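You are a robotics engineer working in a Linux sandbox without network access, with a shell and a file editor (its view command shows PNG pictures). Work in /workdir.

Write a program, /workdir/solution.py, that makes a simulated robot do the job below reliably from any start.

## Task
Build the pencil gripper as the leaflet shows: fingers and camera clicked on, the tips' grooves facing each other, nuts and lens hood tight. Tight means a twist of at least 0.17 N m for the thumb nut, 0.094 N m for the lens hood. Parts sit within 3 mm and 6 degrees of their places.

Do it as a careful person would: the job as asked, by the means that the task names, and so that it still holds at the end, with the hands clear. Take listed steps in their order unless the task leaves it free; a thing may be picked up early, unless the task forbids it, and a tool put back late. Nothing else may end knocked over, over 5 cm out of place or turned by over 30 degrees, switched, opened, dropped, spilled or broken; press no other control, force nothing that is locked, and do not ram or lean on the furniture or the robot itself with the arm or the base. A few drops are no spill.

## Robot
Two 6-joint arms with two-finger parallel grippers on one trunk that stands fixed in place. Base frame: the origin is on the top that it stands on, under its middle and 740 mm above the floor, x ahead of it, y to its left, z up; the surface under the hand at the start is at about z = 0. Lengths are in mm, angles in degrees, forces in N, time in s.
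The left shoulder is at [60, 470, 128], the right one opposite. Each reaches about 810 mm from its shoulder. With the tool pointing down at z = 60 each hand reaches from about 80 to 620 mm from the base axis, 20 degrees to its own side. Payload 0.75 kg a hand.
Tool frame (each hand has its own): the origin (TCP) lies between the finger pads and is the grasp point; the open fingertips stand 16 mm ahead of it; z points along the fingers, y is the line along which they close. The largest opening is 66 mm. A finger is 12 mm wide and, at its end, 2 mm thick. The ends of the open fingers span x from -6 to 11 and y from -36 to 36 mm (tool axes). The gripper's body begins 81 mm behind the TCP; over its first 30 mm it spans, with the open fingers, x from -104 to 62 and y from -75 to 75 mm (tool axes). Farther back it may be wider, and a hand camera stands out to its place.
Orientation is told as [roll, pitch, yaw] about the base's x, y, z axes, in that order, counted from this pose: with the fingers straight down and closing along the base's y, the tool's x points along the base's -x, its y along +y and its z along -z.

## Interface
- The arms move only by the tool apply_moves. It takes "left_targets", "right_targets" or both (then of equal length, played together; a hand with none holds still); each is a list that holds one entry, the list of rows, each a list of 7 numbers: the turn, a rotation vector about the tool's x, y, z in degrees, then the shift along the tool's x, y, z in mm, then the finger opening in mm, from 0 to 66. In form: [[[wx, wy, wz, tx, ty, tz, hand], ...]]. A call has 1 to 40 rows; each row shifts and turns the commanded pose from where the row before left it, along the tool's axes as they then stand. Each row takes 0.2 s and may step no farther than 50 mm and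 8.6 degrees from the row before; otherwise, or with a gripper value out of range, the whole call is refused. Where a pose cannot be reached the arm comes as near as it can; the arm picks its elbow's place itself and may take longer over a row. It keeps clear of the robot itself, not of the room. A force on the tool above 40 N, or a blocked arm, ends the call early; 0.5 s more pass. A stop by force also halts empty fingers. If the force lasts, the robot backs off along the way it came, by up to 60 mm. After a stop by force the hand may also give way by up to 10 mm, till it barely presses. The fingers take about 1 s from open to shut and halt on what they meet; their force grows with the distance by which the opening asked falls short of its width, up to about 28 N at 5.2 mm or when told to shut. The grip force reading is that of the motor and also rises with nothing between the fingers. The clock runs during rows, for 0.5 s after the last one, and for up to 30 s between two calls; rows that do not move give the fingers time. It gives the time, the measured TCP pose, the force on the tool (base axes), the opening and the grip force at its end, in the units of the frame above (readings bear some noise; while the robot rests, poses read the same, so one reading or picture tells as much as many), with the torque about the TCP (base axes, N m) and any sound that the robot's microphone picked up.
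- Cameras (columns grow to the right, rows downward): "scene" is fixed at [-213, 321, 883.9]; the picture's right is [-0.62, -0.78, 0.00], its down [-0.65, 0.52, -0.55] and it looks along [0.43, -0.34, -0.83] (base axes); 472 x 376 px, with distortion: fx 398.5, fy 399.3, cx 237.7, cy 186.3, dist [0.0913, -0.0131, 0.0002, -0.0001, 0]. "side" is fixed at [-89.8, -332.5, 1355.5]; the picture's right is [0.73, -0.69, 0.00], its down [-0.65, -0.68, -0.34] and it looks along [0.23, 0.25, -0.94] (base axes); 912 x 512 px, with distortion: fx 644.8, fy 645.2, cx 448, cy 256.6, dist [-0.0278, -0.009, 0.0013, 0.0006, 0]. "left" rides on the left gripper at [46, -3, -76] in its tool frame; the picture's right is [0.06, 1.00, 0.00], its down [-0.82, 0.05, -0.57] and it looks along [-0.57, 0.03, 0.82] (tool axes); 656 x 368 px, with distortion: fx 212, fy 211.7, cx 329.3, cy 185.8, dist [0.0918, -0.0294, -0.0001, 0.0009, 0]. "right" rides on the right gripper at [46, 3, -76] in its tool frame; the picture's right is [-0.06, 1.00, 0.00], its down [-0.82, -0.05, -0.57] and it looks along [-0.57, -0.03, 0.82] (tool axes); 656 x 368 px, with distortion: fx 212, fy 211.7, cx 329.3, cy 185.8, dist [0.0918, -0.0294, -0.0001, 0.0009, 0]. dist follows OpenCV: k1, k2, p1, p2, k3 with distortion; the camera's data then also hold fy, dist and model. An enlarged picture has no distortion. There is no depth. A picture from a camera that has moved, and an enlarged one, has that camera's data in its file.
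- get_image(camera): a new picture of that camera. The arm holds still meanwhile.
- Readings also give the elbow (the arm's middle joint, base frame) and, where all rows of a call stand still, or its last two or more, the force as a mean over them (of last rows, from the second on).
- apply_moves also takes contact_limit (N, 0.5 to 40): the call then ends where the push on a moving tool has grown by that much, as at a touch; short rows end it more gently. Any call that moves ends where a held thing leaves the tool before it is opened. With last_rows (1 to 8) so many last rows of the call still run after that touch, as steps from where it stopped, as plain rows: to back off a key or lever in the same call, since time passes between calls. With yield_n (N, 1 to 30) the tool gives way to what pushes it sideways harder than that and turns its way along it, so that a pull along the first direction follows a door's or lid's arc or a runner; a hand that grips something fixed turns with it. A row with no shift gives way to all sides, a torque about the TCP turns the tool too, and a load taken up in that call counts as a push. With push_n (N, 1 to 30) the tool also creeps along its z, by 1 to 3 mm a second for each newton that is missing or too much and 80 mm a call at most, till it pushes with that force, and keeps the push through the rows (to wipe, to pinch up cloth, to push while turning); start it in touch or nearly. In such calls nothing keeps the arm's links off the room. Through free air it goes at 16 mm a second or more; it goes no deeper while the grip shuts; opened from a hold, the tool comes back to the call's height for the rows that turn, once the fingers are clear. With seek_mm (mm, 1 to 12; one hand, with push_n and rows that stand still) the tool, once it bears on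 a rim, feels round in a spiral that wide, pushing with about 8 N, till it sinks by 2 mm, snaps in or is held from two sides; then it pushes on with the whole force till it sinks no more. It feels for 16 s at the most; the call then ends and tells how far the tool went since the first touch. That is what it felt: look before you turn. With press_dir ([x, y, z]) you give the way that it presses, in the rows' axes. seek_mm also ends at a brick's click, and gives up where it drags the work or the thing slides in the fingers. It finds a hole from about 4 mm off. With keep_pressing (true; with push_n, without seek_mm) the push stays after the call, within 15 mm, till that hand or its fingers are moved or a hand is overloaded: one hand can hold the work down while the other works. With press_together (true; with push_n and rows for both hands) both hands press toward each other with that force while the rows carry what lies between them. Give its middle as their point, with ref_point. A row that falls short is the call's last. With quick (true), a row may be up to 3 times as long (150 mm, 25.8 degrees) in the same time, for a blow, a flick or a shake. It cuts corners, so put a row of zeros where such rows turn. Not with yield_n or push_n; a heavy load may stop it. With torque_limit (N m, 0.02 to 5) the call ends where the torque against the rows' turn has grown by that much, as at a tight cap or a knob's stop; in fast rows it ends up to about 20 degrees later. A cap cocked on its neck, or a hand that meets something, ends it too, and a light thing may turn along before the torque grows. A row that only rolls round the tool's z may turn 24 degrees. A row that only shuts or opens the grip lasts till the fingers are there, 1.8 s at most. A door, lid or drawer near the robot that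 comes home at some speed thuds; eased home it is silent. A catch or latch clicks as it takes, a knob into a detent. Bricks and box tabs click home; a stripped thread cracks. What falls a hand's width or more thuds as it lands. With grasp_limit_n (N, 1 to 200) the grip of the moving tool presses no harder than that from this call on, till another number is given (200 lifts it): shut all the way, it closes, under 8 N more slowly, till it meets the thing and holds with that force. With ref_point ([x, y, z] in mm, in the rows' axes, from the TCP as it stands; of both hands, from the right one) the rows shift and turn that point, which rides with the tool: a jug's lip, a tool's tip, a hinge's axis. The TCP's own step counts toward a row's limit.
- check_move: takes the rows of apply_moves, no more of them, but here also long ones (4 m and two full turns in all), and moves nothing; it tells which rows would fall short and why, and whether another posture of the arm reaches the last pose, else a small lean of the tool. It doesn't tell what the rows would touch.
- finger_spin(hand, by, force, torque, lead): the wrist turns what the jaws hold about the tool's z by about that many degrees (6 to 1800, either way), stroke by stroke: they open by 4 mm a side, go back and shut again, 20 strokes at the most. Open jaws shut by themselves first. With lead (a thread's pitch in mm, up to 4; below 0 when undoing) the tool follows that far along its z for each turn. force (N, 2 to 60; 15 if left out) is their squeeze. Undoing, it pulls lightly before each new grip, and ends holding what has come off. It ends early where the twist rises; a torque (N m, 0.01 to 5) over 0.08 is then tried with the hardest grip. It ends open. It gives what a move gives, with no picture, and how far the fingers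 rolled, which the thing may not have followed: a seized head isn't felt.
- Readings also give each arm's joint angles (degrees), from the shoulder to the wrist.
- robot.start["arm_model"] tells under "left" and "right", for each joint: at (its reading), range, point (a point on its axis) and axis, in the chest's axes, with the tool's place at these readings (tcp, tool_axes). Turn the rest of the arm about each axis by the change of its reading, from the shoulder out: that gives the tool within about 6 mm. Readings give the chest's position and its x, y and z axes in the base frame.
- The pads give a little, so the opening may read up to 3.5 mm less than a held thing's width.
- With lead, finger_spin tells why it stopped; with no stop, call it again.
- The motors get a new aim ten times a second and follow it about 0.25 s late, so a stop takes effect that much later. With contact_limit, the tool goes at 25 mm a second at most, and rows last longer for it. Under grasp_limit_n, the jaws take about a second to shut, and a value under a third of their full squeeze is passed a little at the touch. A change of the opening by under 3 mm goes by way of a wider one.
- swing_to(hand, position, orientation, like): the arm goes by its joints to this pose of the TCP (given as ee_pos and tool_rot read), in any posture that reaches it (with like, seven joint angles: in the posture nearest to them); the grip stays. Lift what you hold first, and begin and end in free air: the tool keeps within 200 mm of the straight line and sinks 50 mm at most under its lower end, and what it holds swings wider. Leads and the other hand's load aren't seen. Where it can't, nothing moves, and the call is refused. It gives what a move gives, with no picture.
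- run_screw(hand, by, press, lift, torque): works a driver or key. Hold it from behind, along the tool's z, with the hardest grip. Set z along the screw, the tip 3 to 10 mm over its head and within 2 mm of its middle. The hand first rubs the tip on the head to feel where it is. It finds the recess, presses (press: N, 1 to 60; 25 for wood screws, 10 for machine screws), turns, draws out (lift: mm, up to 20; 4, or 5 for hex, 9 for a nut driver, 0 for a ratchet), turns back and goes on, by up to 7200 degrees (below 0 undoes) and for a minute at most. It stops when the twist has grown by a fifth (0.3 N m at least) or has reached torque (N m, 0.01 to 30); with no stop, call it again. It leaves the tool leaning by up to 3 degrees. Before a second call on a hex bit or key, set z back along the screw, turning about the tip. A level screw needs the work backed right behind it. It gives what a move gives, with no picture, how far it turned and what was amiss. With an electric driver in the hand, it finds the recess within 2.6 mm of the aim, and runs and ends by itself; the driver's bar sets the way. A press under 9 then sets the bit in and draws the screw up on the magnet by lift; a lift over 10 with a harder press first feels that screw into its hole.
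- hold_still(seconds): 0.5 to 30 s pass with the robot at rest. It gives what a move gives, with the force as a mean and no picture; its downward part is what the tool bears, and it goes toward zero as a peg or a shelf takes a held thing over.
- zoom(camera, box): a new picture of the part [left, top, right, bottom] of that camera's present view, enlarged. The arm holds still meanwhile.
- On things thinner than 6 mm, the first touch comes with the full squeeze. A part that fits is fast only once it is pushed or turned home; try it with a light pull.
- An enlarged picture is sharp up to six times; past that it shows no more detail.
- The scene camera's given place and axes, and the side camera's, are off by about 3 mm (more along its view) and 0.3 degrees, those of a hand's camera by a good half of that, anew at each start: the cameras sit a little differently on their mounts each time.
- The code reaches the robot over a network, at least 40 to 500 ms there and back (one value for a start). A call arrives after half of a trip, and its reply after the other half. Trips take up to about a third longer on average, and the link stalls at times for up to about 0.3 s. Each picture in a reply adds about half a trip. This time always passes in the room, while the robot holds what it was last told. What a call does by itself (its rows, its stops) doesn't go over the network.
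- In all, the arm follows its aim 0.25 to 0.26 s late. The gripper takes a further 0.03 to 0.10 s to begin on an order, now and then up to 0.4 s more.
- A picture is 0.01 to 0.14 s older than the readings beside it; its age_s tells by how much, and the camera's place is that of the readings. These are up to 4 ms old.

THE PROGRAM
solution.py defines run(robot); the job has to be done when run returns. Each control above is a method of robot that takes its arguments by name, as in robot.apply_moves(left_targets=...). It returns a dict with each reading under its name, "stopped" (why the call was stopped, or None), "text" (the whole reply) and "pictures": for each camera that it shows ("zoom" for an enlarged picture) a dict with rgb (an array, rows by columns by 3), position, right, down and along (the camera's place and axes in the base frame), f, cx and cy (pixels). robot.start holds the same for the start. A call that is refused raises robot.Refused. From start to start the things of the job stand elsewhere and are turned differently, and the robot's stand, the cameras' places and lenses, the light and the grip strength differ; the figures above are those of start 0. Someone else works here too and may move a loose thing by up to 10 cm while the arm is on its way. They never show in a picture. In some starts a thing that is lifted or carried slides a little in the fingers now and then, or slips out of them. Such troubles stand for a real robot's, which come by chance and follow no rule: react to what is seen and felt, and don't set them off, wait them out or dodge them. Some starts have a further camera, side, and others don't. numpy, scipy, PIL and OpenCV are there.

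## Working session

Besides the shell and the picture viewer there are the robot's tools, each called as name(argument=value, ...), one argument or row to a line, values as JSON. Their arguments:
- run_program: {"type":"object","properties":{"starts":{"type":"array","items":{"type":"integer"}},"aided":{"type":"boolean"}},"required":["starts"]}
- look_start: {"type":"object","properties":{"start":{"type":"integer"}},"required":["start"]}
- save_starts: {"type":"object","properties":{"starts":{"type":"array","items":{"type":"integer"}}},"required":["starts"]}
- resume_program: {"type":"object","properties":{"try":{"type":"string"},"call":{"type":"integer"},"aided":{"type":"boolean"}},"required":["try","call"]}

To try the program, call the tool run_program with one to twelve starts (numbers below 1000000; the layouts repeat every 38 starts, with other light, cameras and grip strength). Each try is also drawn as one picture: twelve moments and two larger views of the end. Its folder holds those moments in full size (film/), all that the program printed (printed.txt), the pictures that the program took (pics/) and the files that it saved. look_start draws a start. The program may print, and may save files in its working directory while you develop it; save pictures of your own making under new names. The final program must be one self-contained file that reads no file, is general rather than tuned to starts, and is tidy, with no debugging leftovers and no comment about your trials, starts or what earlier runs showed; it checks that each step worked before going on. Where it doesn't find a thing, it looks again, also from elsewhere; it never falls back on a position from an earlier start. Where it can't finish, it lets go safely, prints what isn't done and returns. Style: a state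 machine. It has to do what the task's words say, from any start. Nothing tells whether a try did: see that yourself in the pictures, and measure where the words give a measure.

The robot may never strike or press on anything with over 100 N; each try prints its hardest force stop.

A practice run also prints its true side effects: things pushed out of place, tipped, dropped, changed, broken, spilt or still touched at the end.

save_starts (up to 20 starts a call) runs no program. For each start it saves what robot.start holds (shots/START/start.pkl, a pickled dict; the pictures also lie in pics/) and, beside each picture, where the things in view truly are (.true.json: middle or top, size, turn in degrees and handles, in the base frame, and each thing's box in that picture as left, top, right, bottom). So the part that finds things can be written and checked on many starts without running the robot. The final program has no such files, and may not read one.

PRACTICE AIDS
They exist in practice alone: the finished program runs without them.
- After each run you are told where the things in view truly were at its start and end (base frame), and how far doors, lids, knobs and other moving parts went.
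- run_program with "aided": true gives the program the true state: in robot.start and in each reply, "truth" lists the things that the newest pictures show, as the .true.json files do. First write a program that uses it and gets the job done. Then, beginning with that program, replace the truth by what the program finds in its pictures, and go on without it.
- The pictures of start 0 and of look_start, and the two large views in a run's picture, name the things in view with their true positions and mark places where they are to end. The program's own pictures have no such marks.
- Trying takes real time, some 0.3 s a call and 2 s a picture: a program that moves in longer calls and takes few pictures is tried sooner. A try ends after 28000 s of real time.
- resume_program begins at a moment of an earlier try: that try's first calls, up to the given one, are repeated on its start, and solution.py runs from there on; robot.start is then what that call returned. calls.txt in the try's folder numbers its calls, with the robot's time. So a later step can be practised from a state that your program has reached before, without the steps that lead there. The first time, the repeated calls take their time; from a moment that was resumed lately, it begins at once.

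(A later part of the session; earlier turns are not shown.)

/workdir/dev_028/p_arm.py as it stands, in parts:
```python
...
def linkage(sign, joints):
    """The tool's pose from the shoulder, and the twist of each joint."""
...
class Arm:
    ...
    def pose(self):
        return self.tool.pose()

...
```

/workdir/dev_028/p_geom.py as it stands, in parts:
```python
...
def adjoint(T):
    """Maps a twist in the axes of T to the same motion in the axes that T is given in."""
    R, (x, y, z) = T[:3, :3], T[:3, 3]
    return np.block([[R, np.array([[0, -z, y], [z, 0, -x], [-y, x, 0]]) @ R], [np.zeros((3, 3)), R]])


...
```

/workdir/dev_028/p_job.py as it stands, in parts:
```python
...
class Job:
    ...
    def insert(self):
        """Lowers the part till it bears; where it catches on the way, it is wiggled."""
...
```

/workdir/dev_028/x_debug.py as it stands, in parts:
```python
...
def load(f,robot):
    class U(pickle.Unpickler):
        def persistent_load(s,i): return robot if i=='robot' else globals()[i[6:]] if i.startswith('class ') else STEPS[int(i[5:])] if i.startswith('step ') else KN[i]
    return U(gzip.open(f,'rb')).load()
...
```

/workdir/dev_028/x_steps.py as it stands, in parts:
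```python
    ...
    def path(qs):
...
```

```bash
cd /workdir/dev; export OMP_NUM_THREADS=1; cat > /tmp/ik.py <<'E'
import sys;sys.path.insert(0,'/workdir/dev')
from p_arm import *
import pickle
np.set_printoptions(precision=2,suppress=True,linewidth=200)
L=pickle.load(open('/workdir/runs/029_start34/ik.pkl','rb'))
prev=None
for tag,q,j,F,mF,M,t,text,st in L:
    if not tag.startswith(sys.argv[1]): continue
    T,tw=linkage(1,j);J=adjoint(pose(-T[:3,3]))@tw
    tau=J.T@np.r_[np.array(mF if mF is not None else F)/1000,M]
    if 'rest' in tag and abs(j-prev).max()<.08: prev=j;continue
    prev=j
    print(tag[4:],'q3 %.1f'%q[2],'lag',(q-j)[[0,1,2,4]],'tau',tau[[0,1,2,4]],'t %.1f'%t,'SHORT' if 'out of reach' in text else '')
E
python /tmp/ik.py 593
```

```text
rows start q3 35.0 lag [ 0.08 -0.47 -0.56 -0.  ] tau [0.11 2.34 4.16 3.52] t 7.9 
rows step q3 34.7 lag [ 0.06 -1.86 -0.29 -0.33] tau [0.02 2.3  2.82 1.88] t 9.5 
rows rest q3 34.7 lag [ 0.1  -1.82 -0.17 -0.34] tau [-0.06  2.11  2.5   1.64] t 11.4 
rows rest q3 34.7 lag [ 0.1  -1.81 -0.08 -0.36] tau [-0.03  1.76  2.    1.25] t 13.2 
rows step q3 36.7 lag [ 0.1  -2.78  0.51 -0.62] tau [-0.32 -1.71 -3.63 -3.22] t 14.9 
rows rest q3 36.7 lag [ 0.09 -2.67  0.39 -0.56] tau [ 0.17 -0.91 -2.58 -2.49] t 18.6 
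rows step q3 38.7 lag [ 0.09 -3.08  0.51 -0.63] tau [-0.14 -1.71 -4.33 -3.95] t 20.1 
rows rest q3 38.7 lag [ 0.09 -3.01  0.41 -0.57] tau [-0.03 -1.52 -4.04 -3.72] t 22.0 
rows rest q3 38.7 lag [ 0.09 -2.94  0.32 -0.53] tau [-0.08 -1.18 -3.52 -3.33] t 23.8 
rows step q3 42.7 lag [ 0.08 -2.93  0.04 -0.24] tau [-0.09 -1.5  -4.24 -3.71] t 25.5 
rows rest q3 42.7 lag [ 0.08 -2.78 -0.12 -0.25] tau [-0.16 -1.   -3.47 -3.17] t 29.1 
rows step q3 38.7 lag [ 0.03 -0.78 -1.03  0.13] tau [0.28 2.13 3.41 2.52] t 30.7 
rows rest q3 38.7 lag [ 0.04 -0.8  -0.91  0.05] tau [0.15 2.15 3.37 2.46] t 32.6 
rows rest q3 38.7 lag [ 0.06 -0.84 -0.81  0.05] tau [-0.09  1.74  2.76  2.03] t 34.4 
rows step q3 36.7 lag [ 0.07 -0.2  -1.2   0.17] tau [0.06 2.58 4.35 3.45] t 36.0 
rows rest q3 36.7 lag [ 0.04 -0.25 -1.09  0.15] tau [-0.12  2.12  3.9   3.22] t 37.8 
rows rest q3 36.7 lag [ 0.03 -0.29 -0.98  0.09] tau [0.05 1.54 3.15 2.69] t 39.7 
rows step q3 34.7 lag [ 0.02 -0.37 -0.9   0.05] tau [-0.17  2.63  4.3   3.46] t 41.4 
rows rest q3 34.7 lag [ 0.   -0.39 -0.82  0.05] tau [-0.13  2.14  3.85  3.25] t 43.2 
rows rest q3 34.7 lag [-0.   -0.45 -0.7   0.02] tau [-0.07  1.61  3.12  2.72] t 45.0 
rows step q3 32.7 lag [ 0.   -0.6  -0.51 -0.15] tau [-0.07  2.27  4.    3.49] t 46.6 
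rows rest q3 32.7 lag [-0.   -0.64 -0.4  -0.16] tau [-0.21  2.16  3.63  3.13] t 48.4 
rows rest q3 32.7 lag [-0.01 -0.68 -0.31 -0.16] tau [-0.2   1.68  3.05  2.71] t 50.3 
rows step q3 30.7 lag [ 0.01 -0.7  -0.27 -0.28] tau [0.09 2.4  4.05 3.62] t 51.9 
rows rest q3 30.7 lag [ 0.01 -0.75 -0.15 -0.3 ] tau [0.02 2.28 3.77 3.35] t 53.7 
rows step q3 34.7 lag [ 0.   -2.75  0.7  -0.66] tau [-0.06 -1.87 -3.57 -3.17] t 57.1 
rows rest q3 34.7 lag [ 0.01 -2.69  0.6  -0.64] tau [ 0.11 -1.67 -3.47 -3.2 ] t 59.0 
rows step q3 37.0 lag [-0.01 -2.55  0.95 -0.6 ] tau [ 0.07  0.06 -1.02 -1.37] t 62.4 
rows step q3 33.8 lag [-0.02 -0.76 -0.61 -0.15] tau [0.13 2.17 3.61 3.14] t 67.7 
rows rest q3 33.8 lag [-0.02 -0.78 -0.51 -0.13] tau [0.04 1.81 3.29 2.97] t 69.5 
rows rest q3 33.8 lag [-0.02 -0.81 -0.42 -0.14] tau [0.07 1.56 2.73 2.44] t 71.3 
rows step q3 34.3 lag [-0.02 -1.29 -0.42  0.16] tau [-0.07 -0.69 -1.07 -0.93] t 72.9 
rows step q3 36.0 lag [ 0.01 -3.3   0.93 -0.6 ] tau [ 0.09 -1.17 -3.44 -3.57] t 78.3 
rows rest q3 36.0 lag [ 0.01 -3.16  0.78 -0.62] tau [ 0.07 -0.61 -2.71 -3.02] t 81.9 
rows step q3 36.1 lag [-0.03 -1.92  0.16 -0.44] tau [0.03 0.64 0.44 0.04] t 83.5 
rows rest q3 36.1 lag [-0.02 -1.93  0.27 -0.5 ] tau [0.04 1.37 1.47 0.82] t 85.3 
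rows step q3 32.9 lag [ 0.05 -1.45 -0.4  -0.21] tau [0.05 2.27 3.07 2.38] t 88.8 
rows rest q3 32.9 lag [ 0.08 -1.45 -0.3  -0.2 ] tau [0.13 1.99 2.77 2.19] t 90.6 
rows step q3 33.5 lag [ 0.11 -2.35 -0.3  -0.1 ] tau [ 0.06 -0.29 -1.55 -1.86] t 94.1 
rows rest q3 33.5 lag [ 0.11 -2.35 -0.18 -0.19] tau [-0.11  1.89  1.42  0.45] t 95.9 
rows rest q3 33.5 lag [ 0.11 -2.31 -0.09 -0.22] tau [0.04 1.59 1.03 0.15] t 97.8 
rows step q3 34.6 lag [ 0.09 -1.99  0.22 -0.17] tau [ 0.06 -0.64 -1.59 -1.62] t 99.4 
rows step q3 35.8 lag [ 0.1  -0.47  0.35 -0.42] tau [-0.09 -2.02 -1.66 -0.61] t 104.7 
rows rest q3 35.8 lag [ 0.09 -0.5   0.27 -0.37] tau [-0.11 -1.83 -1.3  -0.32] t 106.6 
rows step q3 33.0 lag [-0.03 -2.76 -0.99  0.17] tau [-0.12  2.44  1.57  0.25] t 110.1 
rows rest q3 33.0 lag [-0.04 -2.68 -0.91  0.16] tau [-0.18  2.24  1.23 -0.05] t 111.9 
rows step q3 32.8 lag [-0.09 -1.61 -0.79 -0.13] tau [-0.07  1.26  1.03  0.52] t 115.4 
rows rest q3 32.8 lag [-0.1  -1.61 -0.69 -0.14] tau [-0.05  1.05  0.92  0.51] t 117.2 
rows step q3 35.3 lag [-0.12 -0.53 -0.15  0.17] tau [-0.07 -1.7  -1.52 -0.73] t 120.7 
rows rest q3 35.3 lag [-0.09 -0.58 -0.33  0.14] tau [ 0.17 -1.41 -1.14 -0.47] t 124.3 
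rows step q3 34.8 lag [-0.04 -3.4  -0.27 -0.59] tau [ 0.14  1.85  0.87 -0.09] t 125.9 
rows rest q3 34.8 lag [-0.04 -3.32 -0.17 -0.57] tau [ 0.31  2.17  1.07 -0.08] t 127.8 
rows rest q3 34.8 lag [-0.03 -3.25 -0.05 -0.55] tau [-0.15  1.82  0.67 -0.34] t 129.6 
rows step q3 35.4 lag [-0.03 -2.59 -0.69  0.5 ] tau [-0.04 -1.59 -4.15 -3.97] t 131.3 
rows rest q3 35.4 lag [-0.02 -2.51 -0.78  0.52] tau [ 0.1  -1.54 -4.01 -3.81] t 133.1 
rows rest q3 35.4 lag [-0.03 -2.43 -0.87  0.55] tau [ 0.06 -1.32 -3.53 -3.39] t 134.9 
swing start q3 35.0 lag [-0.03  0.05 -1.15  0.29] tau [-0.54  1.    2.57  2.57] t 136.2 
swing step q3 34.7 lag [-0.03 -1.87 -0.6  -0.04] tau [-0.96  0.64  0.05 -0.31] t 137.5 
swing rest q3 34.7 lag [-0.02 -1.86 -0.51 -0.05] tau [ 0.16  0.34 -0.38 -0.66] t 139.3 
swing step q3 36.7 lag [-0.01 -2.71 -0.26  0.05] tau [ 0.02 -1.66 -4.28 -4.01] t 142.4 
swing rest q3 36.7 lag [ 0.   -2.6  -0.39  0.07] tau [ 0.1  -1.59 -4.14 -3.88] t 144.3 
swing rest q3 36.7 lag [ 0.02 -2.53 -0.47  0.06] tau [ 0.08 -1.28 -3.58 -3.42] t 146.2 
swing step q3 38.7 lag [-0.01 -2.92  0.12 -0.16] tau [-0.06 -1.73 -4.46 -4.06] t 147.5 
swing rest q3 38.7 lag [-0.   -2.83 -0.01 -0.09] tau [ 0.07 -1.54 -4.17 -3.84] t 149.3 
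swing rest q3 38.7 lag [-0.   -2.75 -0.11 -0.07] tau [ 0.07 -1.34 -3.69 -3.42] t 151.1 
swing step q3 42.7 lag [ 0.03 -3.04  0.49 -0.35] tau [-0.07 -1.72 -4.46 -3.88] t 152.4 
swing rest q3 42.7 lag [ 0.03 -2.76  0.01 -0.13] tau [ 0.05 -1.61 -4.37 -3.82] t 154.2 
swing rest q3 42.7 lag [ 0.03 -2.66 -0.12 -0.07] tau [ 0.02 -1.32 -3.7  -3.21] t 156.0 
swing step q3 38.7 lag [ 0.01 -0.66 -1.4   0.55] tau [0.3  2.65 3.88 2.71] t 157.6 
swing rest q3 38.7 lag [ 0.04 -0.69 -1.02  0.36] tau [0.05 2.24 3.63 2.73] t 159.4 
swing rest q3 38.7 lag [ 0.04 -0.71 -0.93  0.34] tau [-0.05  1.91  3.07  2.3 ] t 161.2 
swing step q3 36.7 lag [ 0.01 -0.14 -1.3   0.43] tau [-0.02  2.57  4.39  3.48] t 162.5 
swing rest q3 36.7 lag [ 0.02 -0.19 -1.18  0.4 ] tau [-0.02  2.11  3.89  3.19] t 164.3 
swing rest q3 36.7 lag [ 0.02 -0.24 -1.07  0.36] tau [0.03 1.77 3.35 2.8 ] t 166.2 
swing step q3 34.7 lag [-0.   -0.06 -1.39  0.47] tau [0.4  1.98 4.13 3.68] t 167.5 
swing rest q3 34.7 lag [-0.   -0.13 -1.2   0.43] tau [0.1  2.26 3.98 3.31] t 169.2 
swing step q3 32.7 lag [ 0.02 -0.15 -1.3   0.44] tau [-0.    2.63  4.41  3.72] t 172.4 
swing rest q3 32.7 lag [ 0.02 -0.19 -1.18  0.4 ] tau [0.12 2.2  3.9  3.37] t 174.2 
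swing rest q3 32.7 lag [ 0.02 -0.25 -1.07  0.38] tau [0.02 1.69 3.19 2.84] t 176.1 
swing step q3 30.7 lag [-0.   -0.13 -1.38  0.56] tau [0.54 2.24 3.96 3.53] t 177.4 
swing rest q3 30.7 lag [-0.   -0.17 -1.2   0.44] tau [-0.03  2.2   3.81  3.38] t 179.2 
swing rest q3 30.7 lag [ 0.02 -0.23 -1.06  0.38] tau [0.06 1.87 3.25 2.89] t 181.0 
swing step q3 34.7 lag [ 0.   -2.2  -0.   -0.13] tau [-0.19 -1.93 -3.72 -3.28] t 182.3 
swing rest q3 34.7 lag [ 0.   -2.15 -0.19 -0.04] tau [-0.1  -1.76 -3.55 -3.16] t 184.1 
swing rest q3 34.7 lag [ 0.   -2.08 -0.29 -0.01] tau [-0.01 -1.44 -3.1  -2.85] t 185.9 
swing step q3 37.0 lag [-0.   -1.98 -0.24  0.06] tau [-0.25 -2.05 -3.73 -3.09] t 187.2 
swing rest q3 37.0 lag [ 0.01 -1.96 -0.32  0.08] tau [ 0.17 -1.64 -3.33 -2.89] t 189.1 
swing step q3 33.8 lag [-0.01 -0.23 -1.04  0.2 ] tau [0.44 2.66 4.4  3.66] t 192.2 
swing rest q3 33.8 lag [-0.01 -0.31 -0.84  0.2 ] tau [0.07 2.25 3.95 3.38] t 194.0 
swing step q3 34.3 lag [-0.01 -0.83 -0.28  0.56] tau [ 0.01 -1.05 -1.6  -1.38] t 197.1 
swing rest q3 34.3 lag [ 0.   -0.85 -0.45  0.2 ] tau [ 0.   -0.24 -0.15 -0.1 ] t 200.7 
swing step q3 36.0 lag [ 0.01 -3.28  0.67 -0.51] tau [-0.17 -1.74 -3.91 -3.64] t 202.0 
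swing rest q3 36.0 lag [ 0.01 -3.18  0.59 -0.5 ] tau [-0.22 -0.28 -2.27 -2.65] t 203.9 
swing step q3 36.1 lag [ 0.02 -1.85 -0.15 -0.22] tau [-0.2   1.98  2.18  1.27] t 206.9 
swing rest q3 36.1 lag [ 0.01 -1.87 -0.03 -0.29] tau [-0.05  1.59  1.91  1.21] t 208.7 
swing rest q3 36.1 lag [ 0.01 -1.88  0.05 -0.31] tau [-0.01  1.31  1.53  0.94] t 210.6 
swing step q3 32.9 lag [-0.01 -1.37 -0.13 -0.53] tau [0.19 1.08 1.67 1.44] t 211.8 
swing rest q3 32.9 lag [-0.   -1.36 -0.15 -0.35] tau [ 0.01 -0.48 -0.68 -0.48] t 213.7 
swing step q3 33.5 lag [ 0.02 -2.32 -0.36  0.42] tau [ 0.43 -1.81 -3.76 -3.63] t 216.7 
swing rest q3 33.5 lag [ 0.01 -2.27 -0.39  0.22] tau [-0.05 -0.15 -1.57 -1.98] t 218.6 
swing step q3 34.6 lag [ 0.03 -1.88 -0.25  0.38] tau [-0.83 -0.71 -1.98 -2.05] t 221.6 
swing rest q3 34.6 lag [ 0.03 -1.84 -0.27  0.11] tau [-0.02  0.92  0.51 -0.05] t 223.4 
swing step q3 35.8 lag [ 0.01 -0.68  0.73 -0.63] tau [-0.08 -1.65 -1.29 -0.41] t 226.5 
swing rest q3 35.8 lag [-0.01 -0.69  0.53 -0.53] tau [-0.09 -2.02 -1.57 -0.51] t 228.4 
swing rest q3 35.8 lag [-0.03 -0.78  0.5  -0.5 ] tau [-0.03 -1.57 -1.11 -0.26] t 230.2 
swing step q3 33.0 lag [ 0.02 -3.32 -0.06 -0.31] tau [0.22 2.6  1.5  0.06] t 231.5 
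swing rest q3 33.0 lag [ 0.02 -3.02  0.21 -0.55] tau [-0.08 -0.82 -2.82 -3.03] t 233.3 
swing step q3 32.8 lag [-0.02 -1.99 -0.02 -0.18] tau [-0.6  -2.4  -3.75 -3.11] t 236.4 
swing rest q3 32.8 lag [-0.03 -1.93 -0.15 -0.09] tau [-0.01 -1.98 -3.24 -2.74] t 238.3 
swing step q3 35.3 lag [ 0.01 -0.84  0.85 -0.23] tau [-0.78 -1.99 -1.69 -0.85] t 241.3 
swing rest q3 35.3 lag [-0.03 -0.85  0.65 -0.22] tau [ 0.16 -1.75 -1.63 -0.91] t 243.2 
swing rest q3 35.3 lag [-0.01 -0.9   0.55 -0.27] tau [ 0.03 -1.46 -1.26 -0.61] t 245.0 
swing step q3 34.8 lag [ 0.03 -3.06 -0.04 -0.32] tau [ 0.13 -1.13 -3.47 -3.52] t 246.3 
swing rest q3 34.8 lag [ 0.03 -2.68 -0.13 -0.05] tau [-0.03 -1.65 -4.1  -3.93] t 248.1 
swing rest q3 34.8 lag [ 0.02 -2.6  -0.22 -0.03] tau [-0.08 -1.52 -3.69 -3.53] t 249.9 
swing step q3 35.4 lag [ 0.01 -2.39 -0.48  0.41] tau [ 0.31  0.49 -0.87 -1.47] t 251.2 
swing rest q3 35.4 lag [ 0.01 -2.32 -0.48  0.12] tau [ 0.13  1.53  0.66 -0.3 ] t 253.0 
swing rest q3 35.4 lag [-0.   -2.29 -0.36  0.05] tau [ 0.03  1.25  0.33 -0.51] t 254.8 
```

```bash
cd /workdir; ls; ls dev; wc -l dev/p_*.py
```

```text
dev
dev_023
dev_024
dev_025
dev_028
pics
runs
shots
solution.py
start0
an_reach.py
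an_reach2.py
anf.py
anf2.py
anlag.py
anq.py
anst.py
armfit.py
armfit2.py
ba.py
build.py
cstat.py
ed.py
fake.py
fing.py
fixp.py
gba.pkl
gba.py
gba2.pkl
gba_old.pkl
init_fit.py
lagbias.py
layouts
ld.py
leaf_00.png
leaf_01.png
leaf_10.png
leaf_11.png
leaf_20.png
leaf_21.png
leaflet.png
lib0.py
loose.py
m.py
mdl.py
mkviews.py
mont.py
mont2.py
near.py
old_job.txt
ortho.py
ov.py
p_arm.py
p_find.py
p_frames.py
p_geom.py
p_job.py
p_parts.py
p_plan.py
p_sight.py
par_base.pkl
par_bearing.pkl
par_board.pkl
par_camera.pkl
par_cover.pkl
par_finger.pkl
par_guide.pkl
par_hood.pkl
par_jaw.pkl
par_motor.pkl
par_nut.pkl
par_pinion.pkl
par_post.pkl
par_ring.pkl
par_shell.pkl
par_tip.pkl
pixo.py
reachB.pkl
reinit.py
rel.pkl
replay.py
show.py
st.py
stitch.py
sv.py
tfind.py
tjob.py
tmiss.py
top.py
tplan.py
tr.py
u.py
views.pkl
vis.py
x_debug.py
x_drop.py
x_e1.py
x_e2.py
x_grip.py
x_grip2.py
x_ik.py
x_plan.py
x_reach.py
x_reach2.py
x_rec.py
x_steps.py
x_t1.py
x_t2.py
   283 dev/p_arm.py
   263 dev/p_find.py
    66 dev/p_frames.py
   408 dev/p_geom.py
   680 dev/p_job.py
   188 dev/p_parts.py
   294 dev/p_plan.py
   278 dev/p_sight.py
  2460 total
```

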